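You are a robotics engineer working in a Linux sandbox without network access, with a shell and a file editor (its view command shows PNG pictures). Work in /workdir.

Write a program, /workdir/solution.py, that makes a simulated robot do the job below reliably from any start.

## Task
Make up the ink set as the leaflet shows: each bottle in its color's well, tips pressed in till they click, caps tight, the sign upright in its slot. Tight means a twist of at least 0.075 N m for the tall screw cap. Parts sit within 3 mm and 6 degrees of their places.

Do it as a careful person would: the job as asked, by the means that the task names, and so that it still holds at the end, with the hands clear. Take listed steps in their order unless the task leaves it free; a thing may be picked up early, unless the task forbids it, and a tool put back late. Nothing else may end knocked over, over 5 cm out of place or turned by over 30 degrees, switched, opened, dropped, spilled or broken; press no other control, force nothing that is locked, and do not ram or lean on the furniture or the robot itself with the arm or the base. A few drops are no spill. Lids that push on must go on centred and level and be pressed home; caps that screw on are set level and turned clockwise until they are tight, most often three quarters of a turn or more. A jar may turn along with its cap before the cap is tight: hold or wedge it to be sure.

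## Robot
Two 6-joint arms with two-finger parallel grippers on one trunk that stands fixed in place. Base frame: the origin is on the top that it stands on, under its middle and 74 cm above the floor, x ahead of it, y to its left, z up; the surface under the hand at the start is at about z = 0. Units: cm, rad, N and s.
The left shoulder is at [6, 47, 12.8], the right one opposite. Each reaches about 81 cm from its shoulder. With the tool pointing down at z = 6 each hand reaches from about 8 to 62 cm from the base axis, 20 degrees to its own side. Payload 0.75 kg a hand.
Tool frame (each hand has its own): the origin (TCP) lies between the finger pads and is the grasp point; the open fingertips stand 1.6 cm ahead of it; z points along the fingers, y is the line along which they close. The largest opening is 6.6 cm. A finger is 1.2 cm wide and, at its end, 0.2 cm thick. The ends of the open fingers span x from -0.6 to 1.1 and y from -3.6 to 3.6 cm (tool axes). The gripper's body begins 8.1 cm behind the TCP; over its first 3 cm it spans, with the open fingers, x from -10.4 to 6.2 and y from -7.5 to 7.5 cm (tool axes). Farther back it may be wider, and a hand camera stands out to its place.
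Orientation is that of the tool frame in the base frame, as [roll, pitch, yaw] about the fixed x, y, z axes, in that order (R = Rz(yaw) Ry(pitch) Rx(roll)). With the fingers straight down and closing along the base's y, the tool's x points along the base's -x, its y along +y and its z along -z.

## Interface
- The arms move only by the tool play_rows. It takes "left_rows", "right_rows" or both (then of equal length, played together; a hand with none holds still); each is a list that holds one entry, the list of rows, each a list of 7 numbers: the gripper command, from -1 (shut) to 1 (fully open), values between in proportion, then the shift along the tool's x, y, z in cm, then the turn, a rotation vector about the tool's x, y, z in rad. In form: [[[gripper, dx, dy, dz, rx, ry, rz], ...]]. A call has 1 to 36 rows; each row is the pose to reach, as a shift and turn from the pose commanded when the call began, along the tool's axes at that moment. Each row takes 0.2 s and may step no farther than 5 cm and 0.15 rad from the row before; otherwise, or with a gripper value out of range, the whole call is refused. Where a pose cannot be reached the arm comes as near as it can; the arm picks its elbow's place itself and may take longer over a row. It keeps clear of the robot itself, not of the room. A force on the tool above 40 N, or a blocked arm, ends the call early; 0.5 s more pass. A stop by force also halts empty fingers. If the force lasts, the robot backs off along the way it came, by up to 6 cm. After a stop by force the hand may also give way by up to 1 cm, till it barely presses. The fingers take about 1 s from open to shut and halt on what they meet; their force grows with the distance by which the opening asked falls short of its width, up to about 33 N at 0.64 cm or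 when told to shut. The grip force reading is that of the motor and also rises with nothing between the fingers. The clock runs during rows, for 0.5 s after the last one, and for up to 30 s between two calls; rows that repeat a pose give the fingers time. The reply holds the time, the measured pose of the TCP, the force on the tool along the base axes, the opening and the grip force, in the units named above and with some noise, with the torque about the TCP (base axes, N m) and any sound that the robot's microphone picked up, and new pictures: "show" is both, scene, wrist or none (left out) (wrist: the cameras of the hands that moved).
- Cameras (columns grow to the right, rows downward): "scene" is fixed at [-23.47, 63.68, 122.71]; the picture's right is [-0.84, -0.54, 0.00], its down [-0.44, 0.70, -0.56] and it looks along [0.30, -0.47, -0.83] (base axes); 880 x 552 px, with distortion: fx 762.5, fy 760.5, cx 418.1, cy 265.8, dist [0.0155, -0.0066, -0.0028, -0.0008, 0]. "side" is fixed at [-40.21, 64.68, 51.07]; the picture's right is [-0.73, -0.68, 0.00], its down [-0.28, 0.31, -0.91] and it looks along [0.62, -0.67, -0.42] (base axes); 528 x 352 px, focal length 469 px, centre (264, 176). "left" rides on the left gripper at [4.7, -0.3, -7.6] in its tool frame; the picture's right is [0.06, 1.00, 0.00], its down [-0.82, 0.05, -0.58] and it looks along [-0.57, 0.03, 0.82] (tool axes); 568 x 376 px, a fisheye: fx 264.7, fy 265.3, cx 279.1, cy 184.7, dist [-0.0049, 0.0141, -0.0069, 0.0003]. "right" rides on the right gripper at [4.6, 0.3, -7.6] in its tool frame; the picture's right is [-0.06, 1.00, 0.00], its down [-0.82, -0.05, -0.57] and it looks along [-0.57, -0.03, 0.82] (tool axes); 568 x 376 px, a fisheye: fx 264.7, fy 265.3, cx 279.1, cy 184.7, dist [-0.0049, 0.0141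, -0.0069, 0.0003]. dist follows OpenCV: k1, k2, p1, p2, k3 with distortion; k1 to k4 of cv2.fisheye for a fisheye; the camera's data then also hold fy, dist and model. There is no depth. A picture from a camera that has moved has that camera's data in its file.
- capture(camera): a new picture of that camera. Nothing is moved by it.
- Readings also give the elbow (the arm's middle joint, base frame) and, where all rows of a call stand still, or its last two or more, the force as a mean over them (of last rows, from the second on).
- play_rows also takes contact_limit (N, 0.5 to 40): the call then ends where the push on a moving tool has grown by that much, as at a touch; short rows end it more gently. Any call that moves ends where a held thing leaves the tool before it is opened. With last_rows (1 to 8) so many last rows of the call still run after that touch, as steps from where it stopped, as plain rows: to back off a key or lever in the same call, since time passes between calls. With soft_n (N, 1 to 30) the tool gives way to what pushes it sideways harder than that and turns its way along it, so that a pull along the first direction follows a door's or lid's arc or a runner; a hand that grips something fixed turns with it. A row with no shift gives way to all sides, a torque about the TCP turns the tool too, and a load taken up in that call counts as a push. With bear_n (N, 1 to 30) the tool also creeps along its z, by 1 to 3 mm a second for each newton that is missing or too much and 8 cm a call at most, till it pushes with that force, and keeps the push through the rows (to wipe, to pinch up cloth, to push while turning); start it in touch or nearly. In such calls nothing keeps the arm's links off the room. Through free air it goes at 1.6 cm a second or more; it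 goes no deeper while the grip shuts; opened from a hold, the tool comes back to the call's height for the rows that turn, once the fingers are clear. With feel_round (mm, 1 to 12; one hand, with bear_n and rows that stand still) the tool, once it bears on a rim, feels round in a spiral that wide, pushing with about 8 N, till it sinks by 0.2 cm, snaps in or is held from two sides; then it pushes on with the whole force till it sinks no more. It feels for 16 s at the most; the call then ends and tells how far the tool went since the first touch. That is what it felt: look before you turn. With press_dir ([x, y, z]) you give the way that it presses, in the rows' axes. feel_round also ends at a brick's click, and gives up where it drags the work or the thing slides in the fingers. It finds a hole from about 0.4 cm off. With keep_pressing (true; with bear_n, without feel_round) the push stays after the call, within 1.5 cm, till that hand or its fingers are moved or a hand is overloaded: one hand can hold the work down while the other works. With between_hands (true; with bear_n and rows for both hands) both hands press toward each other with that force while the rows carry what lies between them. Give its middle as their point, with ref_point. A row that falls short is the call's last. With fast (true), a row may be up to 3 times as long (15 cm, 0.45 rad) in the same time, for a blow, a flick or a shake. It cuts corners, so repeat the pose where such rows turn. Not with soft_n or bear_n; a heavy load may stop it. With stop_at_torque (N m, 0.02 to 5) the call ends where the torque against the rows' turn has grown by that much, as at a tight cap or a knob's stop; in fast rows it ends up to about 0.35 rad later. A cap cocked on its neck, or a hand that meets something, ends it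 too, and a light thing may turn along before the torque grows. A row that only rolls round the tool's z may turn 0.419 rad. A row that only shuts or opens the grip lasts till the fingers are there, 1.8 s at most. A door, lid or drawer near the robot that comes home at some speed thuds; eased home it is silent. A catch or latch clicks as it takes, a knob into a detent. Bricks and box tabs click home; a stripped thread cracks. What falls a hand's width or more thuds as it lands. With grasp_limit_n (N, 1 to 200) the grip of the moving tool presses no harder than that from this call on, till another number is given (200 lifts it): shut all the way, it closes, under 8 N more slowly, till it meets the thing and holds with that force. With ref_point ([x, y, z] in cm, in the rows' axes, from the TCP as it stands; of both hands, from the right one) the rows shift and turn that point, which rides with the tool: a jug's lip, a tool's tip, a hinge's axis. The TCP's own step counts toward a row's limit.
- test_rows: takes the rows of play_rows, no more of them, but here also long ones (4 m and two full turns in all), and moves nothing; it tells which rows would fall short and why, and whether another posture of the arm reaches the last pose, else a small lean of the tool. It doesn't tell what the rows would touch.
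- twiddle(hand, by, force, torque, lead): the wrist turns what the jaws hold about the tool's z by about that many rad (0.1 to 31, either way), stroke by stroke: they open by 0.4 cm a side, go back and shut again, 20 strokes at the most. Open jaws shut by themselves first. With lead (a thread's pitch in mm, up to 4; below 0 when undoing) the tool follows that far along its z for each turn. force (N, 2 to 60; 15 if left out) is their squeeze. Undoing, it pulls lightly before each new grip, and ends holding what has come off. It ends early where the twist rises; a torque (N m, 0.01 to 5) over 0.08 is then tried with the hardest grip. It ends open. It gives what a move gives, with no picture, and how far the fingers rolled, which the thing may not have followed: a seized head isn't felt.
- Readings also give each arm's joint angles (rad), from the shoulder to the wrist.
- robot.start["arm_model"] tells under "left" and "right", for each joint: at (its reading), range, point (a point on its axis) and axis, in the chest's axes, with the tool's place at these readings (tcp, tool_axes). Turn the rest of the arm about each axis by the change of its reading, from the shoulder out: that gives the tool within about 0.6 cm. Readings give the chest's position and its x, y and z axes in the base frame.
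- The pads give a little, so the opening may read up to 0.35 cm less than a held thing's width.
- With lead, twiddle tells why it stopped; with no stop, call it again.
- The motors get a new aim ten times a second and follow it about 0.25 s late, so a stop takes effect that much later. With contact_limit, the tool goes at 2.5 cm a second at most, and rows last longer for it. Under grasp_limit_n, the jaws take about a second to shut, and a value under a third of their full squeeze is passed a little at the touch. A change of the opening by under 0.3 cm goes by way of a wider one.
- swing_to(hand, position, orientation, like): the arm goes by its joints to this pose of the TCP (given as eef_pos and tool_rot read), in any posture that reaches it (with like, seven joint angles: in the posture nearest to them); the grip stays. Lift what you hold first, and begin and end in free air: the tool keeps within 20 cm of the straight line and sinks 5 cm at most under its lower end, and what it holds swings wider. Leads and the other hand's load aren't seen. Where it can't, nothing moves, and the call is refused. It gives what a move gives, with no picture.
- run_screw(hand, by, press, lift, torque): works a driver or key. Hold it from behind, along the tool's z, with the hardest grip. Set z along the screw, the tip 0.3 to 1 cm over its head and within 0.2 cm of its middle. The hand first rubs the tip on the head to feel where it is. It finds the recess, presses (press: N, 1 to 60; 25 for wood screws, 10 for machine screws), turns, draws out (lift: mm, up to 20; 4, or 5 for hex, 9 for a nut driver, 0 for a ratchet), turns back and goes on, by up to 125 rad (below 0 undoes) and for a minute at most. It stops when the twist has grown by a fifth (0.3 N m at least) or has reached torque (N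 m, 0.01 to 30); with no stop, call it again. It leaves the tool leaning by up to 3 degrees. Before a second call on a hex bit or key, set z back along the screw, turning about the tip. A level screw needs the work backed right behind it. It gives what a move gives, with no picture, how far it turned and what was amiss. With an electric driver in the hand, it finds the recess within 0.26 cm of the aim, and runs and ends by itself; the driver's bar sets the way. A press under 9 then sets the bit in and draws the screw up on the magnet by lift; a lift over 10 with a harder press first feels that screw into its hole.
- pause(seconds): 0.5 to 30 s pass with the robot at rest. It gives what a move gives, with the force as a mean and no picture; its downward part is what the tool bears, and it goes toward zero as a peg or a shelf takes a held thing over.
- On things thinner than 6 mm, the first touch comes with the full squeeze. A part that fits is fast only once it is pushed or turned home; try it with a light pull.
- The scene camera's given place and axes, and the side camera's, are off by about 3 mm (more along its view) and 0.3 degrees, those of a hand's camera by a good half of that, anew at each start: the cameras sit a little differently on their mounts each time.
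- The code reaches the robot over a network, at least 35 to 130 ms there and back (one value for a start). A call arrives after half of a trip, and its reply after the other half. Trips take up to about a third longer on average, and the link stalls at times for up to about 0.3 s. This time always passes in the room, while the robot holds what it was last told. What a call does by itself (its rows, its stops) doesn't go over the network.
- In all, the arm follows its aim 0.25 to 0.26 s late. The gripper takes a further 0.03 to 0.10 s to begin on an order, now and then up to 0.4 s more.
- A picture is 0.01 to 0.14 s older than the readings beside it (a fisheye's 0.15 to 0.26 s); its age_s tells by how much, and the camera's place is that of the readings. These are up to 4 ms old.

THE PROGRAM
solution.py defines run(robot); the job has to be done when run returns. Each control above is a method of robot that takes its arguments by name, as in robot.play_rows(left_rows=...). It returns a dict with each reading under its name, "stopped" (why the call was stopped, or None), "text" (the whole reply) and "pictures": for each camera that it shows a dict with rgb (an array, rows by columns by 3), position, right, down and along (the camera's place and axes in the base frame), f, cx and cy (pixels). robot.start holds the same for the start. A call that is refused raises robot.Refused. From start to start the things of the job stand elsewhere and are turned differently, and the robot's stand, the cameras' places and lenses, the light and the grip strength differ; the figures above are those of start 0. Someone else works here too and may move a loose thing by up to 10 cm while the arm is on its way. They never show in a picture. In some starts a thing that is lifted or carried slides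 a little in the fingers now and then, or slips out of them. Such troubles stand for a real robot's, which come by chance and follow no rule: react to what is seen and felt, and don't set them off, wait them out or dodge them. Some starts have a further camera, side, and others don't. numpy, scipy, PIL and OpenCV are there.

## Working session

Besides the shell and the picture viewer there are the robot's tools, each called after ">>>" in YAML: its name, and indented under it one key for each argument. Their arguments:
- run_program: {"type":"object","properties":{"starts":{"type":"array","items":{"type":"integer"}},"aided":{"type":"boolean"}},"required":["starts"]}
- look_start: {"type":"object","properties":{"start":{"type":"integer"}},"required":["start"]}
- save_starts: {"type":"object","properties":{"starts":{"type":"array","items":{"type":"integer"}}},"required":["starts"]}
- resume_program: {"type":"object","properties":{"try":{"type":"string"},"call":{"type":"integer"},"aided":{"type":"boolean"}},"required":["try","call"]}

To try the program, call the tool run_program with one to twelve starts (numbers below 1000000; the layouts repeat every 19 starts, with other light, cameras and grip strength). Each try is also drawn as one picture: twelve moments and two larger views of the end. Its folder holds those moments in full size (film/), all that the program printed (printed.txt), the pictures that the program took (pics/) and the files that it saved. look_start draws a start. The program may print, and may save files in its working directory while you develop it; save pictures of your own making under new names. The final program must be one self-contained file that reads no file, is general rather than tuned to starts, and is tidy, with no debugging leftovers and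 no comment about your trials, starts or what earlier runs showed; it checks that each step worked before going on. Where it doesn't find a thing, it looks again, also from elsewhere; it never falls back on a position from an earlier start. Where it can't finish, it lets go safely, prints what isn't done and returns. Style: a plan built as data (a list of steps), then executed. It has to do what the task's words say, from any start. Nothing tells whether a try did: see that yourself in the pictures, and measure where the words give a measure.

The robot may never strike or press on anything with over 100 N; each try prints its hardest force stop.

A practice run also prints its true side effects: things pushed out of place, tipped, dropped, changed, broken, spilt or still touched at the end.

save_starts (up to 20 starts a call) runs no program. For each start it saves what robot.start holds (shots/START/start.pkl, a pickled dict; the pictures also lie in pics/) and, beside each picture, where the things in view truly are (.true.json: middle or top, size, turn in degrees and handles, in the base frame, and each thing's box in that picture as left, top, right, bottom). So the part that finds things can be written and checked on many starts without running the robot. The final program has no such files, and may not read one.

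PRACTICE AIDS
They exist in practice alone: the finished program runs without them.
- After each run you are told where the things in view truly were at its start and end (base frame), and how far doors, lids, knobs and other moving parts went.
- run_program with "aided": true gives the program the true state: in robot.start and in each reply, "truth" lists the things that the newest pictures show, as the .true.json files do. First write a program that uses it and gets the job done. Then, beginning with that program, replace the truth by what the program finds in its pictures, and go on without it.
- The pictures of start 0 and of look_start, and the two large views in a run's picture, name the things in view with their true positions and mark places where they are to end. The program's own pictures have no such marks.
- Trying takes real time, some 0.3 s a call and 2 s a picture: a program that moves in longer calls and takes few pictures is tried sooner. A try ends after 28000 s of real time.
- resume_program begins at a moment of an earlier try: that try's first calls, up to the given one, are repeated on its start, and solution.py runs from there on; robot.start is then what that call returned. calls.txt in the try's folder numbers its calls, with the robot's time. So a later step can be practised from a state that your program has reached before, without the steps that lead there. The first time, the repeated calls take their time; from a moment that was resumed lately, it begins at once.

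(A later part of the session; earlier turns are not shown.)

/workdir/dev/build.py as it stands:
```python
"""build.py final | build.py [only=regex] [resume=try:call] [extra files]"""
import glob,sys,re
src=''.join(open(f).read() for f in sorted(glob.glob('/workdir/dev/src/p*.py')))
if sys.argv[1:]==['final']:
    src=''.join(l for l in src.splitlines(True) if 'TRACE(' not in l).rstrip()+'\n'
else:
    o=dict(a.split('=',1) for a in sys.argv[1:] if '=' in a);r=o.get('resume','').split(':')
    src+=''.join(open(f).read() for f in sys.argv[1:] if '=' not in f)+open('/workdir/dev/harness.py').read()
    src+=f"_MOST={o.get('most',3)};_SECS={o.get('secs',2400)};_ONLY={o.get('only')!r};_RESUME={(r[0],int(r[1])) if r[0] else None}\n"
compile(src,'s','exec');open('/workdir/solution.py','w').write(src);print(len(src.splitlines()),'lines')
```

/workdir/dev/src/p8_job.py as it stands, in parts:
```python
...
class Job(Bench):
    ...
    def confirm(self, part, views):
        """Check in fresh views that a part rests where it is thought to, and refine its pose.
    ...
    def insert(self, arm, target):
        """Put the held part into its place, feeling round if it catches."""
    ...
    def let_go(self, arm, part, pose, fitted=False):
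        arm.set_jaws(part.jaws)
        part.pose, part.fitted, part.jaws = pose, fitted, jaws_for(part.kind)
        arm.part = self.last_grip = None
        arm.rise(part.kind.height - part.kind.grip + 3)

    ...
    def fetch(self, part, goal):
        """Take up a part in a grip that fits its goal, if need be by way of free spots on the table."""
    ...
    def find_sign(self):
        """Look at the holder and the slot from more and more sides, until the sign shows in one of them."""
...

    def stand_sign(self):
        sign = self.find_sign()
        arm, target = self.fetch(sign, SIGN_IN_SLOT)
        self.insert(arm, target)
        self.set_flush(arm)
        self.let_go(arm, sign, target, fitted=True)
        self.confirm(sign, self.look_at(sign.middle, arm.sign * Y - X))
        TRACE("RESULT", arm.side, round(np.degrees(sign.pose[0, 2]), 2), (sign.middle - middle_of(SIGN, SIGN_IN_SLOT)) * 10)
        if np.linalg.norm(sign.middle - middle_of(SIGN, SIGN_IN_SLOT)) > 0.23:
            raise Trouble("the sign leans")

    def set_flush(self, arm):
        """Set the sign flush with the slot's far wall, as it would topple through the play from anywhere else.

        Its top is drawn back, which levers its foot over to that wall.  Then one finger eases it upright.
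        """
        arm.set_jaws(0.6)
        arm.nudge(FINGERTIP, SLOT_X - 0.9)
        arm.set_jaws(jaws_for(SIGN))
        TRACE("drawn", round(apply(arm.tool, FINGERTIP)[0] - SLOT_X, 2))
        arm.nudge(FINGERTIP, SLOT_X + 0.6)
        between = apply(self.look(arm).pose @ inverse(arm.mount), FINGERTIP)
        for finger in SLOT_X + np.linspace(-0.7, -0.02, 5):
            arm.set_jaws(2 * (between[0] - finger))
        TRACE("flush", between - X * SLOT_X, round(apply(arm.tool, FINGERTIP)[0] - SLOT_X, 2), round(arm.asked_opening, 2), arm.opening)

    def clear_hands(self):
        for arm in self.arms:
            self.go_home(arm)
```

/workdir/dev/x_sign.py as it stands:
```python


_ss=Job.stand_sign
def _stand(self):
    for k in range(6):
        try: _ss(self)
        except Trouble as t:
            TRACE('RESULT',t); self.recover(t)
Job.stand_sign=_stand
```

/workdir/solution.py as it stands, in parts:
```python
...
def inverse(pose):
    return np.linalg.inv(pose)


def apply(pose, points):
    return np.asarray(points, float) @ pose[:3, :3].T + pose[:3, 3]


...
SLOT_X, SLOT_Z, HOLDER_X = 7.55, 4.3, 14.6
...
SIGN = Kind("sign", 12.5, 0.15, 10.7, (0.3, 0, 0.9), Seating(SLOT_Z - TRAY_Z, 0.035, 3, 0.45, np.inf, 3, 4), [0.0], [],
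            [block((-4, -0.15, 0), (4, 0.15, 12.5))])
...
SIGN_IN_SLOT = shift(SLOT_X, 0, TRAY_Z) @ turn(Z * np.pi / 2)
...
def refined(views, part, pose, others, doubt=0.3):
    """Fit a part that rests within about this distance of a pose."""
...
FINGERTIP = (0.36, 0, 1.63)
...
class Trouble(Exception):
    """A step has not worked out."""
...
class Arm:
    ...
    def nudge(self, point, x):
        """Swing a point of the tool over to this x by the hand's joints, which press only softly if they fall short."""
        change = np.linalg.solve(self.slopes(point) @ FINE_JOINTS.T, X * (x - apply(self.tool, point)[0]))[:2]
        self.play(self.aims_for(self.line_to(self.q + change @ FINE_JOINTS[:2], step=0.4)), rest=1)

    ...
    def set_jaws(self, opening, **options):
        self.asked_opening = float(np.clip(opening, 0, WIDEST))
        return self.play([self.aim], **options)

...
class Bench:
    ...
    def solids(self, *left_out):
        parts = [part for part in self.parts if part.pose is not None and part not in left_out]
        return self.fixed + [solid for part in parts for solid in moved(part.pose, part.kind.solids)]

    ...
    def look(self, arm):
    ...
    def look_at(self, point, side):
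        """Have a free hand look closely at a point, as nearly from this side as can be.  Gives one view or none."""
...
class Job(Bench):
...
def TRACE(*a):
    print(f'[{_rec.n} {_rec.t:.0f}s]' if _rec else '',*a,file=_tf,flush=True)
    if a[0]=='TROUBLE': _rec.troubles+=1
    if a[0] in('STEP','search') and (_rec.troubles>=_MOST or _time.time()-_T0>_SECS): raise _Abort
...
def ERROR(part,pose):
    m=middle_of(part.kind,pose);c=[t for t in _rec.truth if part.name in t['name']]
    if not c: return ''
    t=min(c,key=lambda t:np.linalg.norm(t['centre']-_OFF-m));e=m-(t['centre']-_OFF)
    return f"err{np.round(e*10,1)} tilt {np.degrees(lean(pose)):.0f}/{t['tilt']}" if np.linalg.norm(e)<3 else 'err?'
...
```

```bash
cd /workdir/dev; cat src/p4*.py; cat harness.py | head -80
```

```text
# ---------------------------------------------------------------------------------------------
# Finding parts
# ---------------------------------------------------------------------------------------------

def relative_change(inside, outside):
    return (inside - outside) / (np.maximum(inside, outside).mean(-1, keepdims=True) + 25)


def cap_contrast(inside, outside):
    return np.clip(-relative_change(inside, outside).mean(-1) / 0.45, 0, 1) * is_dark(inside) * is_plain(inside)


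def tip_contrast(inside, outside):
    change = relative_change(inside, outside)
    return np.clip(np.maximum(change.mean(-1) / 0.15, (change[..., 2] - change[..., 0]) / 0.2), 0, 1) * is_white(inside)


def bottle_contrast(colour):
    def contrast(inside, outside):
        hue, saturation, _ = to_hsv(inside)
        inked = (np.abs(wrapped(hue - colour.hue, 360)) < colour.width) * np.clip(saturation / 0.2 - 1.2, 0, 1)
        return np.clip(np.linalg.norm(relative_change(inside, outside), axis=-1) / 0.3, 0, 1) * inked
    return contrast


def is_white(rgb):
    return is_pale(rgb) & (rgb[..., 2] > 0.82 * rgb[..., 0])


def is_plain(rgb):
    return np.ptp(rgb, axis=-1) < 12 + 0.3 * rgb.max(-1)


def jaws_for(kind, gap=1.5):
    """How far the fingers open to go round a part."""
    return 2 * gap if kind is SIGN else 2 * kind.radius + gap


class Part:
    """One thing of the set: how it looks, and where it is while that is known."""

    def __init__(self, name, kind, edges, contrast, sure):
        self.name, self.kind, self.edges, self.contrast, self.sure = name, kind, edges, contrast, sure
        self.pose = self.lost_at = None
        self.fitted, self.turned = False, 0.0
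        self.jaws = jaws_for(kind)

    @property
    def middle(self):
        return middle_of(self.kind, self.pose)


def blob_scores(views, part, cells, others):
    """For each spot, how well something of the part's size and colour, with edges all round, stands out there."""
    points = np.c_[cells, floor_height(cells) + part.kind.radius + 0.3]
    totals, weights = np.zeros((2, len(cells))), np.full(len(cells), 4.0)
    for view in views:
        seen = np.flatnonzero(view.scale(points) > 4)
        seen = seen[view.sees(points[seen], view.blockers(others))]
        pixels, scale = view.project(points[seen])[:, None], view.scale(points[seen])
        spokes = part.kind.radius * scale[:, None, None] * circle(1, 0, 12)[:, :2]
        inside = sample(view.image, pixels + 0.4 * spokes[:, ::2]).mean(1, keepdims=True)
        contrast = part.contrast(inside, sample(view.image, pixels + 1.8 * spokes))
        grain = sample(view.grain, pixels + spokes)
        totals[0, seen] += scale * np.sort(np.minimum(contrast[:, :6], contrast[:, 6:]))[:, :4].mean(1)
        totals[1, seen] += scale * (np.linalg.norm(grain, axis=-1).mean(1) - np.linalg.norm(grain.mean(1), axis=-1))
        weights[seen] += scale
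    return (totals / weights).prod(0)


def outline_scores(views, model, pose, offsets, others):
    """How well a model's outline shows with the pose shifted by each offset, and how much of it is in sight."""
    total, weight = np.zeros(len(offsets)), 0.0
    for view in views:
        outlines, blockers = model(apply(inverse(pose), view.eye)), view.blockers(others)
        worth = min(view.scale(pose[:3, 3]), 20) / sum(len(edges.points) for edges in outlines)
        for edges in outlines:
            points, normals = apply(pose, edges.points), edges.normals @ pose[:3, :3].T
            seen = view.sees(points, blockers)
            points, normals = points[seen], normals[seen]
            outward = unit(view.project(points + 0.01 * normals) - view.project(points))
            doubled = np.c_[outward[:, 0] ** 2 - outward[:, 1] ** 2, 2 * outward.prod(1)]
            pixels = view.project(points + offsets[:, None])
            match = (sample(view.grain, pixels) * doubled).sum(-1)
            total += worth * np.where(edges.inside(sample(view.image, pixels - 2 * outward)), match, 0).sum(1)
            weight += worth * len(points)
    return total / (weight + 2), weight


def flat_grid(reach_x, reach_y, step):
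    lines = [np.arange(-reach, reach + step / 2, step) for reach in (reach_x, reach_y, 0)]
    return np.array(list(itertools.product(*lines)))


Sighting = namedtuple("Sighting", "pose score weight")


def middle_of(kind, pose):
    return apply(pose, Z * kind.height / 2)


def best_near(views, part, pose, pivot, turns, offsets, others, toll=0.2):
    """The best of a pose's shifted and then turned variants.  The farther off one is, the better it has to fit."""
    choices = []
    for vector in turns:
        swing = shift(*pivot) @ turn(vector) @ shift(*-pivot)
        scores = outline_scores(views, part.edges, swing @ pose, offsets @ swing[:3, :3].T, others)[0]
        scores -= toll * np.hypot(np.linalg.norm(offsets, axis=1), 4 * np.linalg.norm(vector))
        choices.append((scores.max(), swing @ shift(*offsets[scores.argmax()]) @ pose))
    return max(choices, key=lambda choice: choice[0])[1]


def fitted(views, part, guess, pivot, spread, others):
    pose = fit_bodies(views, [Body(part.edges, guess, spread)], pivot, others).poses[0]
    scores, weight = outline_scores(views, part.edges, pose, np.zeros((1, 3)), others)
    return Sighting(pose, scores[0], weight)


def open_at_foot(views, pose, others):
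    """How much speaks for a cap being open at this pose's foot, as an open end is much darker than its rim."""
    evidence = 0.0
    for view, (z, outward) in itertools.product(views, ((0, -1), (CAP.height, 1))):
        end, rim = (apply(pose, circle(radius, z, 12)) for radius in (0.4, 1.05))
        if outward * unit(view.eye - end[0]) @ pose[:3, 2] > 0.33 and view.sees(end, view.blockers(others)).all():
            inside, around = (np.median(sample(view.image, view.project(points))) + 1 for points in (end, rim))
            trust = min(around / 10, 1) * np.clip(view.scale(end[0]) / 6 - 1.3, 0, 1)
            evidence += outward * trust * np.clip((inside / around - 0.65) / 0.3, -1, 1)
    return evidence


def refined(views, part, pose, others, doubt=0.3):
    """Fit a part that rests within about this distance of a pose."""
    if part.kind is SIGN:
        pivot, spread = pose[:3, 3], [0.08, 0.1, 0.03, 0.003, 0.015, 0.012]
        turns, offsets = np.outer(np.arange(-0.14, 0.15, 0.02), Y), flat_grid(0, 0.3, 0.1)
    else:
        pivot, spread = middle_of(part.kind, pose), [0.06, 0.06, 0.03, 0, 0, 0.04]
        yaws = [0] if is_upright(pose) and part.kind is not BOTTLE else np.linspace(-0.4, 0.4, 5) * doubt
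        turns, offsets = np.outer(yaws, Z), flat_grid(doubt, doubt, 0.06)
    guess = best_near(views, part, pose, pivot, turns, offsets, others)
    return fitted(views, part, guess, pivot, np.diag(spread), others)


def fit_in_hand(views, part, pose, tool, others, swivel=0.006):
    """Fit a part that the tool holds about at this pose."""
    spread = np.kron(np.eye(2), tool[:3, :3]) * [0.07, 0.015, 0.07, 0.002, swivel, 0.002]
    return fitted(views, part, pose, apply(tool, part.kind.pad), spread, others)


def slid_in_hand(views, part, pose, tool, others):
    """Fit a held part that may have slid and turned between the pads."""
    turns = np.outer(np.linspace(-1.4, 1.4, 15) / part.kind.height, tool[:3, 1])
    offsets = flat_grid(0.8, 0.8, 0.08)[:, :2] @ tool[:3, [0, 2]].T
    guess = best_near(views, part, pose, apply(tool, part.kind.pad), turns, offsets, others)
    return fit_in_hand(views, part, guess, tool, others, swivel=0.02)


def examine(views, part, spot, others):
    """The resting pose near a spot in which the part fits the pictures best."""
    kind, found = part.kind, []
    point = np.array([*spot, floor_height(spot) + kind.radius])
    views = [view for view in views if view.sees(point[None], view.blockers(others))[0]]
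    views = sorted(views, key=lambda view: -view.scale(point))[:5]
    ways = [(standing(*spot), 4 if kind is BOTTLE else 1, kind.radius),
            (lying(kind, *spot, 0), 8 if kind is CAP else 16, kind.height / 2)]
    for (pose, count, reach), level in itertools.product(ways, np.unique(floor_height(point + circle(1.2, 0)))):
        pose = raised(pose, level - floor_height(spot))
        turns, offsets = np.outer(ANY_TURN[:count], Z), flat_grid(reach + 0.3, kind.radius, kind.radius / 5)
        guess = best_near(views[:3], part, pose, point, turns, offsets, others, toll=0)
        found.append(refined(views, part, guess, others))
    best = max(found, key=lambda sighting: sighting.score)
    if kind is CAP and open_at_foot(views, best.pose, others) < 0:
        return best._replace(pose=best.pose @ shift(z=CAP.height) @ turn(X * np.pi))
    return best


def peaks(scores, cells, apart, least):
    scores = scores.copy()
    while scores.max(initial=0) > least:
        best = cells[scores.argmax()]
        yield best, scores.max()
        scores[np.linalg.norm(cells - best, axis=1) < apart] = 0


def clear_of(solids, cells, margin):
    points = np.c_[cells, floor_height(cells) + 0.4]
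    return cells[np.all([Obstacles([solid]).distances(points)[0] > margin for solid in solids], axis=0)]


def sightings(views, part, cells, others, count):
    """The likeliest resting poses of a part on these cells, best first, scored by outline and blob together."""
    cells, found = clear_of(others, cells, 0.7 * part.kind.radius), []
    for spot, blob in itertools.islice(peaks(blob_scores(views, part, cells, others), cells, 2.5, 0.02), count):
        sighting = examine(views, part, spot, others)
        on_label = Obstacles([LABEL]).clearance(middle_of(part.kind, sighting.pose)[None]) < 1.1
        found.append(sighting._replace(score=sighting.score + blob / 2 - 0.18 * on_label))  # it looks like a lying tip
    return sorted(found, key=lambda sighting: -sighting.score)




# ---- development harness ----
import pickle as _pk, time as _time, os as _os, re as _re, json as _json, glob as _glob, copy as _copy, traceback as _tb
np.set_printoptions(precision=2,suppress=True,linewidth=200)
cv2.setNumThreads(1)
class _Rec:
    def __init__(s,r):
        s._r=r;s.start=r.start;s.n=0;s.t=0;s.troubles=0;s.truth=[];s.hard={};s.f=open('log.pkl','wb');_pk.dump(('start',{},r.start),s.f)
    def __getattr__(s,name):
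        a=getattr(s._r,name)
        if name=='Refused': return a
        def call(**kw):
            try: o=a(**kw)
            except Exception as e:
                s.n+=1;_pk.dump((name,kw,{'refused':str(e)}),s.f);s.f.flush();TRACE('REFUSED',name,e);raise
            s.n+=1;s.t=o.get('t',s.t);o['wall']=_time.time()
            for p in (o.get('pictures') or {}).values(): p['call']=s.n
            _pk.dump((name,kw,o),s.f);s.f.flush()
            if o.get('pictures'): s.truth=o.get('truth') or []
            odd={k:v for k,v in o.items() if v and k not in('text','t','wall','pictures','truth','taken','stops so far') and not k.startswith('stopped in') and not k.startswith(('left_','right_','chest')) and 'joints allow' not in k}
            for k in [k for k in odd if 'hardest' in k]:
                if s.hard.get(k)==odd[k]: del odd[k]
                else: s.hard[k]=odd[k];print('PRESS',s.n,k,odd[k])
            if odd: TRACE('  !',name,odd)
            return o
        return call
_rec=None;_tf=None;_OFF=None
def TRACE(*a):
    print(f'[{_rec.n} {_rec.t:.0f}s]' if _rec else '',*a,file=_tf,flush=True)
    if a[0]=='TROUBLE': _rec.troubles+=1
    if a[0] in('STEP','search') and (_rec.troubles>=_MOST or _time.time()-_T0>_SECS): raise _Abort
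class _Abort(Exception): pass
_T0=_time.time()
def ERROR(part,pose):
    m=middle_of(part.kind,pose);c=[t for t in _rec.truth if part.name in t['name']]
    if not c: return ''
    t=min(c,key=lambda t:np.linalg.norm(t['centre']-_OFF-m));e=m-(t['centre']-_OFF)
    return f"err{np.round(e*10,1)} tilt {np.degrees(lean(pose)):.0f}/{t['tilt']}" if np.linalg.norm(e)<3 else 'err?'
_vi=View.__init__
def _init(s,picture,pose,balance,solids=()): _vi(s,picture,pose,balance,solids);s.call=picture.get('call');s.balance=balance
View.__init__=_init
def KEEP(tag,part,views,before,after,extra):
    plain=lambda S:[tuple(x) for x in S]
    with open('keep.pkl','ab') as f:
        _pk.dump((tag,_rec.n,part.name,[(v.call,v.pose,v.balance,np.packbits(v.free>0),plain(v.solids)) for v in views],before,after,plain(extra) if isinstance(extra,list) else extra,
                  [(t['centre']-_OFF,t['yaw'],t['tilt']) for t in _rec.truth if part.name in t['name']]),f)
    return ''
def CHECKPOINT(job,step):
    st=dict(n=_rec.n,goal=step.goal,base=job.base,more=dict(board=job.board),fixed=[tuple(x) for x in job.fixed],
        arms=[{k:v for k,v in a.__dict__.items() if k not in('robot','reply','part')} for a in job.arms],
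        parts=[{k:v for k,v in p.__dict__.items() if k not in('kind','edges','contrast','sure')} for p in job.parts],on={k:job.parts.index(p) for k,p in job.on_bottle.items()})
    with open('states.pkl','ab') as f: _pk.dump(st,f)
    return f'cpu {_time.process_time():.0f}'
def _all(f):
    f=open(f,'rb')
    while True:
        try: yield _pk.load(f)
        except Exception: return
_run=run
def run(robot):
    global _rec,_tf,_OFF
    _tf=open('trace.txt','w');_rec=_Rec(robot);t=_time.time()
    s=int(_re.search(r'start(\d+)',_os.getcwd()).group(1))%19
    _OFF=np.array([29.4+[0,5,-5,5,5,5,5,-5,5,0,0,-5,5,-5,-5,5,0,-5,0][s],[0,-5,5,5,-5,5,5,0,0,0,5,5,5,5,5,0,5,5,0][s],0])
    try:
        if not(_RESUME or _ONLY): return _run(_rec)
        plan=make_plan()
        if _RESUME:
            d=_glob.glob(f'/workdir/runs/{_RESUME[0]}')[0];now=_rec.start;_rec.start=next(_all(d+'/log.pkl'))[2]
            if 'arm_model' not in _rec.start: _rec.start=_pk.load(open(d+'/first.pkl','rb'))
            _pk.dump(_rec.start,open('first.pkl','wb'))
        job=Job(_rec)
        if _RESUME:
            st=[x for x in _all(d+'/states.pkl') if x['n']==_RESUME[1]][0];_rec.n=st['n']
            job.base=st['base'];job.__dict__.update(st.get('more',{}));job.fixed=[Solid(*x) for x in st['fixed']];job.on_bottle={k:job.parts[i] for k,i in st['on'].items()}
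            for a,x in zip(job.arms,st['arms']): a.__dict__.update(x);'left_opening' in now and a.note(now)
            for p,x in zip(job.parts,st['parts']): p.__dict__.update(x)
            plan=plan[[x.goal for x in plan].index(st['goal']):]
        for step in plan:
```

```bash
cd /workdir/dev; cat > x_cage.py <<'E'


def _cage(self, arm):
    sign=self.sign;arm.part=None
    for k,(gap,rest) in enumerate([(.62,34),(.62,4),(.8,34),(.8,4)]*5):
        arm.set_jaws(gap,rest=rest)
        arm.set_jaws(3,rest=3)
        sign.pose=SIGN_IN_SLOT;v=self.look(arm)
        b=apply(v.pose @ inverse(arm.mount), FINGERTIP)[0]-SLOT_X
        s=refined([v],sign,SIGN_IN_SLOT,self.solids(sign))
        TRACE('CAGE',gap,rest,'between',round(b*10,1),'seen',round(np.degrees(s.pose[0,2]),1),round(s.score,2),round(s.weight),ERROR(sign,inverse(self.board)@SIGN_IN_SLOT))
        if abs(b)>.1: arm.nudge(FINGERTIP,SLOT_X+b*.3)
Job.set_flush=_cage
_ss=Job.stand_sign
def _stand(self):
    try: _ss(self)
    except Trouble as t: TRACE('RESULT',t)
Job.stand_sign=_stand
E
python build.py only=sign most=20 secs=3200 x_cage.py && cd /tmp/x_start1 && python /workdir/solution.py && echo ok
```

```text
2032 lines
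ok
```

>>> run_program:
  starts: [129,130,128,127]
  aided: true

```text
start 129: the program ran to its end; ended at 378 s after 152 calls; force stops 0; side effects: none; picture: runs/049_start129/film.png
truly, at the start (base frame, cm): square red bottle middle [43.6, 35.6, 3.1], turned 146.0 degrees; square orange bottle middle [34.2, 23.9, 4.3], turned -164.0 degrees; square yellow bottle middle [51.6, 30.1, 4.3], turned -139.0 degrees; square green bottle middle [48.2, 17.1, 4.3], turned 91.0 degrees; square blue bottle middle [48.5, 9.5, 4.3], turned 115.0 degrees; square purple bottle middle [19.8, 14.5, 4.3], turned -146.0 degrees; rainbow sign middle [48.7, 0.0, 7.5], turned -90.0 degrees; dropper tip middle [31.2, -28.6, 2.8], turned -114.0 degrees; tall screw cap middle [49.4, -19.1, 3.3], turned -155.0 degrees; dropper tip middle [44.8, -36.0, 1.6], turned 176.0 degrees; tall screw cap middle [34.2, -15.8, 3.3], turned 61.0 degrees; dropper tip middle [24.1, 1.2, 2.8], turned -143.0 degrees; tall screw cap middle [13.7, -25.3, 2.1], turned -129.0 degrees; dropper tip middle [36.0, -36.6, 1.6], turned 57.0 degrees; tall screw cap middle [18.7, -36.0, 2.1], turned 142.0 degrees; dropper tip middle [24.0, 9.4, 2.8], turned 164.0 degrees
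truly, at the end (base frame, cm): square red bottle middle [43.6, 35.6, 3.1], turned 146.0 degrees; square orange bottle middle [34.2, 23.9, 4.3], turned -164.0 degrees; square yellow bottle middle [51.6, 30.1, 4.3], turned -139.0 degrees; square green bottle middle [48.2, 17.1, 4.3], turned 91.0 degrees; square blue bottle middle [48.5, 9.5, 4.3], turned 115.0 degrees; square purple bottle middle [19.8, 14.5, 4.3], turned -146.0 degrees; rainbow sign middle [42.0, 0.0, 9.5], turned -90.0 degrees; dropper tip middle [31.2, -28.6, 2.8], turned -114.0 degrees; tall screw cap middle [49.4, -19.1, 3.3], turned -155.0 degrees; dropper tip middle [44.8, -36.0, 1.6], turned 176.0 degrees; tall screw cap middle [34.2, -15.8, 3.3], turned 61.0 degrees; dropper tip middle [24.1, 1.2, 2.8], turned -143.0 degrees; tall screw cap middle [13.7, -25.3, 2.1], turned -129.0 degrees; dropper tip middle [36.0, -36.6, 1.6], turned 57.0 degrees; tall screw cap middle [18.7, -36.0, 2.1], turned 142.0 degrees; dropper tip middle [24.0, 9.4, 2.8], turned 164.0 degrees
real 541 cpu 74 calls 152

start 130: the program ran to its end; ended at 356 s after 132 calls; force stops 0; side effects: none; picture: runs/049_start130/film.png
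truly, at the start (base frame, cm): square red bottle middle [36.7, 20.2, 4.3], turned 28.0 degrees; square orange bottle middle [16.0, -1.7, 4.3], turned -37.0 degrees; square yellow bottle middle [26.3, 28.2, 4.3], turned 10.0 degrees; square green bottle middle [15.9, 13.7, 4.3], turned 50.0 degrees; square blue bottle middle [49.5, 30.6, 3.1], turned 104.0 degrees; square purple bottle middle [20.3, 40.6, 3.1], turned 103.0 degrees; rainbow sign middle [43.7, 5.0, 7.5], turned -90.0 degrees; dropper tip middle [31.2, -29.0, 1.6], turned 7.0 degrees; tall screw cap middle [10.6, -19.7, 2.1], turned -137.0 degrees; dropper tip middle [32.9, -9.5, 2.8], turned 167.0 degrees; tall screw cap middle [22.3, -29.8, 2.1], turned -97.0 degrees; dropper tip middle [24.7, -9.0, 2.8], turned -58.0 degrees; tall screw cap middle [29.7, -18.4, 3.3], turned -47.0 degrees; dropper tip middle [41.2, 5.8, 2.8], turned -115.0 degrees; tall screw cap middle [46.6, -25.1, 3.3], turned 16.0 degrees; dropper tip middle [40.5, -26.4, 2.8], turned -21.0 degrees
truly, at the end (base frame, cm): square red bottle middle [36.7, 20.2, 4.3], turned 28.0 degrees; square orange bottle middle [16.0, -1.7, 4.3], turned -37.0 degrees; square yellow bottle middle [26.3, 28.2, 4.3], turned 10.0 degrees; square green bottle middle [15.9, 13.7, 4.3], turned 50.0 degrees; square blue bottle middle [49.5, 30.6, 3.1], turned 104.0 degrees; square purple bottle middle [20.3, 40.6, 3.1], turned 103.0 degrees; rainbow sign middle [36.8, 5.0, 9.5], turned -90.0 degrees; dropper tip middle [31.2, -29.0, 1.6], turned 7.0 degrees; tall screw cap middle [10.6, -19.7, 2.1], turned -137.0 degrees; dropper tip middle [32.9, -9.5, 2.8], turned 167.0 degrees; tall screw cap middle [22.3, -29.8, 2.1], turned -97.0 degrees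; dropper tip middle [24.7, -9.0, 2.8], turned -58.0 degrees; tall screw cap middle [29.7, -18.4, 3.3], turned -46.0 degrees; dropper tip middle [41.2, 5.8, 2.8], turned -115.0 degrees; tall screw cap middle [46.6, -25.1, 3.3], turned 16.0 degrees; dropper tip middle [40.5, -26.4, 2.8], turned -21.0 degrees
real 533 cpu 71 calls 132

start 128: the program ran to its end; ended at 430 s after 161 calls; force stops 0; side effects: none; picture: runs/049_start128/film.png
truly, at the start (base frame, cm): square red bottle middle [13.5, 23.8, 4.3], turned -17.0 degrees; square orange bottle middle [8.3, 13.2, 4.3], turned -29.0 degrees; square yellow bottle middle [34.7, 28.3, 4.3], turned 108.0 degrees; square green bottle middle [24.8, 40.1, 1.4], turned -38.0 degrees; square blue bottle middle [18.0, 36.0, 4.3], turned -82.0 degrees; square purple bottle middle [8.9, 7.1, 4.3], turned -14.0 degrees; rainbow sign middle [38.7, 5.0, 7.5], turned -90.0 degrees; dropper tip middle [14.5, 14.7, 2.8], turned 152.0 degrees; tall screw cap middle [25.0, -24.7, 3.3], turned 127.0 degrees; dropper tip middle [28.0, -32.4, 1.6], turned -57.0 degrees; tall screw cap middle [44.1, -18.9, 2.1], turned -174.0 degrees; dropper tip middle [13.2, -6.3, 2.8], turned 43.0 degrees; tall screw cap middle [32.1, -10.0, 3.3], turned 68.0 degrees; dropper tip middle [38.3, 12.0, 2.8], turned -123.0 degrees; tall screw cap middle [21.8, -29.1, 2.1], turned -178.0 degrees; dropper tip middle [38.4, -3.0, 2.8], turned -101.0 degrees
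truly, at the end (base frame, cm): square red bottle middle [13.5, 23.8, 4.3], turned -17.0 degrees; square orange bottle middle [8.3, 13.2, 4.3], turned -29.0 degrees; square yellow bottle middle [34.7, 28.3, 4.3], turned 108.0 degrees; square green bottle middle [24.8, 40.1, 1.4], turned -38.0 degrees; square blue bottle middle [18.0, 36.0, 4.3], turned -82.0 degrees; square purple bottle middle [8.9, 7.1, 4.3], turned -14.0 degrees; rainbow sign middle [32.0, 5.0, 9.5], turned -90.0 degrees; dropper tip middle [14.5, 14.7, 2.8], turned 152.0 degrees; tall screw cap middle [25.0, -24.7, 3.3], turned 127.0 degrees; dropper tip middle [28.0, -32.4, 1.6], turned -57.0 degrees; tall screw cap middle [44.1, -18.9, 2.1], turned -174.0 degrees; dropper tip middle [13.2, -6.3, 2.8], turned 42.0 degrees; tall screw cap middle [32.1, -10.0, 3.3], turned 68.0 degrees; dropper tip middle [38.3, 12.0, 2.8], turned -123.0 degrees; tall screw cap middle [21.8, -29.1, 2.1], turned -178.0 degrees; dropper tip middle [38.4, -3.0, 2.8], turned -101.0 degrees
real 579 cpu 88 calls 161

start 127: the program ran to its end; ended at 469 s after 166 calls; force stops 0; side effects: none; picture: runs/049_start127/film.png
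truly, at the start (base frame, cm): square red bottle middle [30.9, 38.6, 3.1], turned 164.0 degrees; square orange bottle middle [38.8, 19.0, 4.3], turned -93.0 degrees; square yellow bottle middle [31.5, 29.9, 4.3], turned -139.0 degrees; square green bottle middle [10.4, 25.0, 4.3], turned -113.0 degrees; square blue bottle middle [4.4, 29.9, 1.4], turned -175.0 degrees; square purple bottle middle [19.0, 22.3, 4.3], turned 134.0 degrees; rainbow sign middle [38.7, 5.0, 7.5], turned -90.0 degrees; dropper tip middle [10.3, 17.2, 2.8], turned 155.0 degrees; tall screw cap middle [16.3, -11.5, 3.3], turned -19.0 degrees; dropper tip middle [40.2, -22.5, 2.8], turned -102.0 degrees; tall screw cap middle [39.4, 14.4, 3.3], turned -49.0 degrees; dropper tip middle [34.5, -17.8, 2.8], turned -77.0 degrees; tall screw cap middle [4.5, -17.7, 1.2], turned -90.0 degrees; dropper tip middle [8.4, 10.9, 2.8], turned 21.0 degrees; tall screw cap middle [36.0, -32.2, 2.1], turned -102.0 degrees; dropper tip middle [35.7, -13.4, 2.8], turned 64.0 degrees
truly, at the end (base frame, cm): square red bottle middle [30.9, 38.6, 3.1], turned 164.0 degrees; square orange bottle middle [38.8, 19.0, 4.3], turned -93.0 degrees; square yellow bottle middle [31.5, 29.9, 4.3], turned -139.0 degrees; square green bottle middle [10.4, 25.0, 4.3], turned -113.0 degrees; square blue bottle middle [4.4, 29.9, 1.4], turned -175.0 degrees; square purple bottle middle [19.0, 22.3, 4.3], turned 134.0 degrees; rainbow sign middle [32.0, 5.0, 9.5], turned -90.0 degrees; tall screw cap middle [16.3, -11.5, 3.3], turned -19.0 degrees; dropper tip middle [40.2, -22.5, 2.8], turned -102.0 degrees; tall screw cap middle [39.4, 14.4, 3.3], turned -49.0 degrees; dropper tip middle [34.5, -17.8, 2.8], turned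 -77.0 degrees; tall screw cap middle [4.5, -17.7, 1.2], turned -90.0 degrees; dropper tip middle [8.4, 10.9, 2.8], turned 21.0 degrees; tall screw cap middle [36.0, -32.2, 2.1], turned -102.0 degrees; dropper tip middle [35.7, -13.4, 2.8], turned 64.0 degrees; tall screw cap middle [12.2, -4.6, 3.3], turned -179.0 degrees
real 612 cpu 100 calls 166
```

```bash
cd /workdir; for s in 129 130 128 127; do echo == $s; grep -E 'CAGE|RESULT|TROUBLE' $(ls -d runs/*_start$s | tail -1)/trace.txt | cut -d' ' -f4- | sed 's/  */ /g; s/err\[ *\([^ ]*\) .*\]/\1/' | cut -c1-100 ; done
```

```text
== 129
0.62 34 between -0.7 seen 4.2 0.55 7 -4.9 tilt 0/4
0.62 4 between -0.9 seen 4.2 0.55 7 -4.9 tilt 0/4
0.8 34 between -1.5 seen 0.0 0.72 13 -0.9 tilt 0/0
0.8 4 between -0.2 seen 0.1 0.75 7 -0.9 tilt 0/0
0.62 34 between -0.3 seen 0.1 0.72 7 -0.9 tilt 0/0
0.62 4 between -0.2 seen 0.2 0.74 7 -0.9 tilt 0/0
0.8 34 between -0.3 seen 0.1 0.71 7 -0.9 tilt 0/0
0.8 4 between -0.3 seen 0.1 0.71 7 -0.9 tilt 0/0
0.62 34 between -0.2 seen 0.1 0.74 7 -0.9 tilt 0/0
0.62 4 between -0.3 seen 0.1 0.72 7 -0.9 tilt 0/0
0.8 34 between -0.2 seen 0.1 0.74 7 -0.9 tilt 0/0
0.8 4 between -0.2 seen 0.1 0.74 7 -0.9 tilt 0/0
0.62 34 between -0.2 seen 0.1 0.74 7 -0.9 tilt 0/0
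0.62 4 between -0.2 seen 0.1 0.74 7 -0.9 tilt 0/0
0.8 34 between -0.8 seen 0.1 0.69 13 -0.9 tilt 0/0
0.8 4 between -0.6 seen 0.0 0.73 7 -0.9 tilt 0/0
0.62 34 between -0.3 seen 0.1 0.73 7 -0.9 tilt 0/0
0.62 4 between -0.6 seen -0.0 0.74 7 -0.9 tilt 0/0
0.8 34 between -0.5 seen 0.0 0.74 7 -0.9 tilt 0/0
0.8 4 between -0.5 seen 0.0 0.74 7 -0.9 tilt 0/0
left -0.06 [-0.07 -0.12 -0.28]
== 130
0.62 34 between 1.1 seen -2.3 0.38 8 2.3 tilt 0/3
0.62 4 between -0.4 seen 2.5 0.45 8 -3.7 tilt 0/2
0.8 34 between -0.1 seen 3.3 0.27 8 3.3 tilt 0/4
0.8 4 between -0.2 seen 0.7 0.74 13 -0.7 tilt 0/0
0.62 34 between 0.5 seen 3.4 0.3 8 -0.7 tilt 0/0
0.62 4 between 0.5 seen 3.4 0.31 8 -0.7 tilt 0/0
0.8 34 between 0.4 seen 0.6 0.73 8 -0.7 tilt 0/0
0.8 4 between 0.3 seen 0.6 0.73 8 -0.7 tilt 0/0
0.62 34 between 0.3 seen 0.7 0.77 13 -0.7 tilt 0/0
0.62 4 between 0.3 seen 0.7 0.76 13 -0.7 tilt 0/0
0.8 34 between 0.1 seen 0.6 0.73 13 -0.7 tilt 0/0
0.8 4 between 0.0 seen 0.6 0.73 13 -0.7 tilt 0/0
0.62 34 between 0.1 seen 0.5 0.73 13 -0.7 tilt 0/0
0.62 4 between 0.0 seen 0.5 0.72 13 -0.7 tilt 0/0
0.8 34 between 0.0 seen 0.5 0.72 13 -0.7 tilt 0/0
0.8 4 between -0.0 seen 0.5 0.71 13 -0.7 tilt 0/0
0.62 34 between -0.5 seen 0.3 0.7 13 -0.7 tilt 0/0
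0.62 4 between -0.6 seen 1.9 0.15 8 3.3 tilt 0/4
0.8 34 between -0.5 seen 0.7 0.16 13 -3.7 tilt 0/3
0.8 4 between -0.5 seen -1.4 0.39 8 1.3 tilt 0/2
left -1.65 [-1.49 0.13 -0.36]
== 128
0.62 34 between 2.2 seen 2.0 0.77 13 -2.9 tilt 0/2
0.62 4 between 1.6 seen -3.3 0.56 8 3.1 tilt 0/4
0.8 34 between 1.8 seen 0.2 0.44 8 -0.9 tilt 0/0
0.8 4 between 1.1 seen 0.2 0.46 8 -0.9 tilt 0/0
0.62 34 between 0.9 seen 0.2 0.47 8 -0.9 tilt 0/0
0.62 4 between 0.6 seen 0.1 0.41 8 -0.9 tilt 0/0
0.8 34 between 1.2 seen 0.2 0.46 8 -0.9 tilt 0/0
0.8 4 between 0.5 seen 0.2 0.46 8 -0.9 tilt 0/0
0.62 34 between 0.1 seen 0.0 0.46 8 -0.9 tilt 0/0
0.62 4 between 0.4 seen 0.2 0.4 8 -0.9 tilt 0/0
0.8 34 between 0.9 seen 0.2 0.45 8 -0.9 tilt 0/0
0.8 4 between 0.5 seen 0.1 0.46 8 -0.9 tilt 0/0
0.62 34 between 0.9 seen 0.2 0.47 8 -0.9 tilt 0/0
0.62 4 between 0.4 seen 0.2 0.41 8 -0.9 tilt 0/0
0.8 34 between 1.0 seen 3.2 0.19 8 -0.9 tilt 0/0
0.8 4 between -0.1 seen 0.3 0.44 8 -0.9 tilt 0/0
0.62 34 between 0.8 seen 0.2 0.46 8 -0.9 tilt 0/0
0.62 4 between 0.5 seen 0.2 0.47 8 -0.9 tilt 0/0
0.8 34 between 0.8 seen 0.2 0.44 8 -0.9 tilt 0/0
0.8 4 between 0.5 seen 0.2 0.47 8 -0.9 tilt 0/0
left 0.11 [ 0.37 -0.08 -0.28]
== 127
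0.62 34 between -0.5 seen 0.5 0.71 8 -0.6 tilt 0/0
0.62 4 between -0.6 seen 0.6 0.73 8 -0.6 tilt 0/0
0.8 34 between -0.9 seen 0.5 0.71 13 -0.6 tilt 0/0
0.8 4 between -0.9 seen 0.5 0.71 13 -0.6 tilt 0/0
0.62 34 between -0.9 seen 0.4 0.7 13 -0.6 tilt 0/0
0.62 4 between -1.0 seen 0.0 0.65 8 -0.6 tilt 0/0
0.8 34 between 0.9 seen 0.1 0.52 8 -0.6 tilt 0/0
0.8 4 between 0.9 seen 0.0 0.53 8 -0.6 tilt 0/0
0.62 34 between 1.0 seen 0.2 0.53 8 -0.6 tilt 0/0
0.62 4 between 1.0 seen 0.2 0.48 8 -0.6 tilt 0/0
0.8 34 between 1.0 seen 0.1 0.49 8 -0.6 tilt 0/0
0.8 4 between 0.9 seen 0.1 0.5 8 -0.6 tilt 0/0
0.62 34 between 1.2 seen 0.1 0.5 8 -0.6 tilt 0/0
0.62 4 between -0.5 seen 0.6 0.74 8 -0.6 tilt 0/0
0.8 34 between -0.1 seen 0.8 0.69 8 -0.6 tilt 0/0
0.8 4 between -0.0 seen 0.3 0.6 8 -0.6 tilt 0/0
0.62 34 between -0.0 seen 0.2 0.57 8 -0.6 tilt 0/0
0.62 4 between 0.0 seen 0.4 0.65 8 -0.6 tilt 0/0
0.8 34 between 0.1 seen 0.3 0.57 8 -0.6 tilt 0/0
0.8 4 between 0.1 seen 0.3 0.57 8 -0.6 tilt 0/0
left -0.15 [ 0. -0.53 -0.33]
```

```bash
cd /workdir/dev; cat > e33.py <<'E'
from ed import *
import re
p='/workdir/dev/src/p8_job.py';s=open(p).read()
a,b=s.index('    def stand_sign(self):'),s.index('    def clear_hands(self):')
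s=s[:a]+'''    def stand_sign(self):
        arm, target = self.fetch(self.find_sign(), SIGN_IN_SLOT)
        self.insert(arm, target)
        self.balance_sign(arm)
        self.let_go(arm, self.sign, target, fitted=True)
        if not self.sign_stands_true(arm):
            raise Trouble("the sign leans")

    def balance_sign(self, arm):
        """Ease the fingers off the sign.  Whenever it topples through the slot's play, they stand it up again."""
        for _ in range(12):
            arm.set_jaws(0.8, rest=8)
            arm.set_jaws(self.sign.jaws, rest=3)
            if self.sign_stands_true(arm):
                return
            arm.nudge(FINGERTIP, SLOT_X)

    def sign_stands_true(self, arm):
        """Look from the other hand's side at whether the sign's top is right over the slot."""
        self.sign.pose = SIGN_IN_SLOT
        self.confirm(self.sign, self.look_at(self.sign.middle, arm.sign * Y - X))
        TRACE("RESULT", arm.side, "held" if arm.part else "free", round(np.degrees(self.sign.pose[0, 2]), 2), (apply(self.sign.pose, Z * SIGN.height) - apply(SIGN_IN_SLOT, Z * SIGN.height)) * 10)
        return np.linalg.norm(apply(self.sign.pose, Z * SIGN.height) - apply(SIGN_IN_SLOT, Z * SIGN.height)) < 0.28

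'''+s[b:]
open(p,'w').write(s)
E
python e33.py; sed -i 's/range(6)/range(4)/' x_sign.py; python build.py only=sign most=20 secs=3200 x_sign.py && cd /tmp/x_start1 && python /workdir/solution.py && echo ok
```

```text
2021 lines
ok
```

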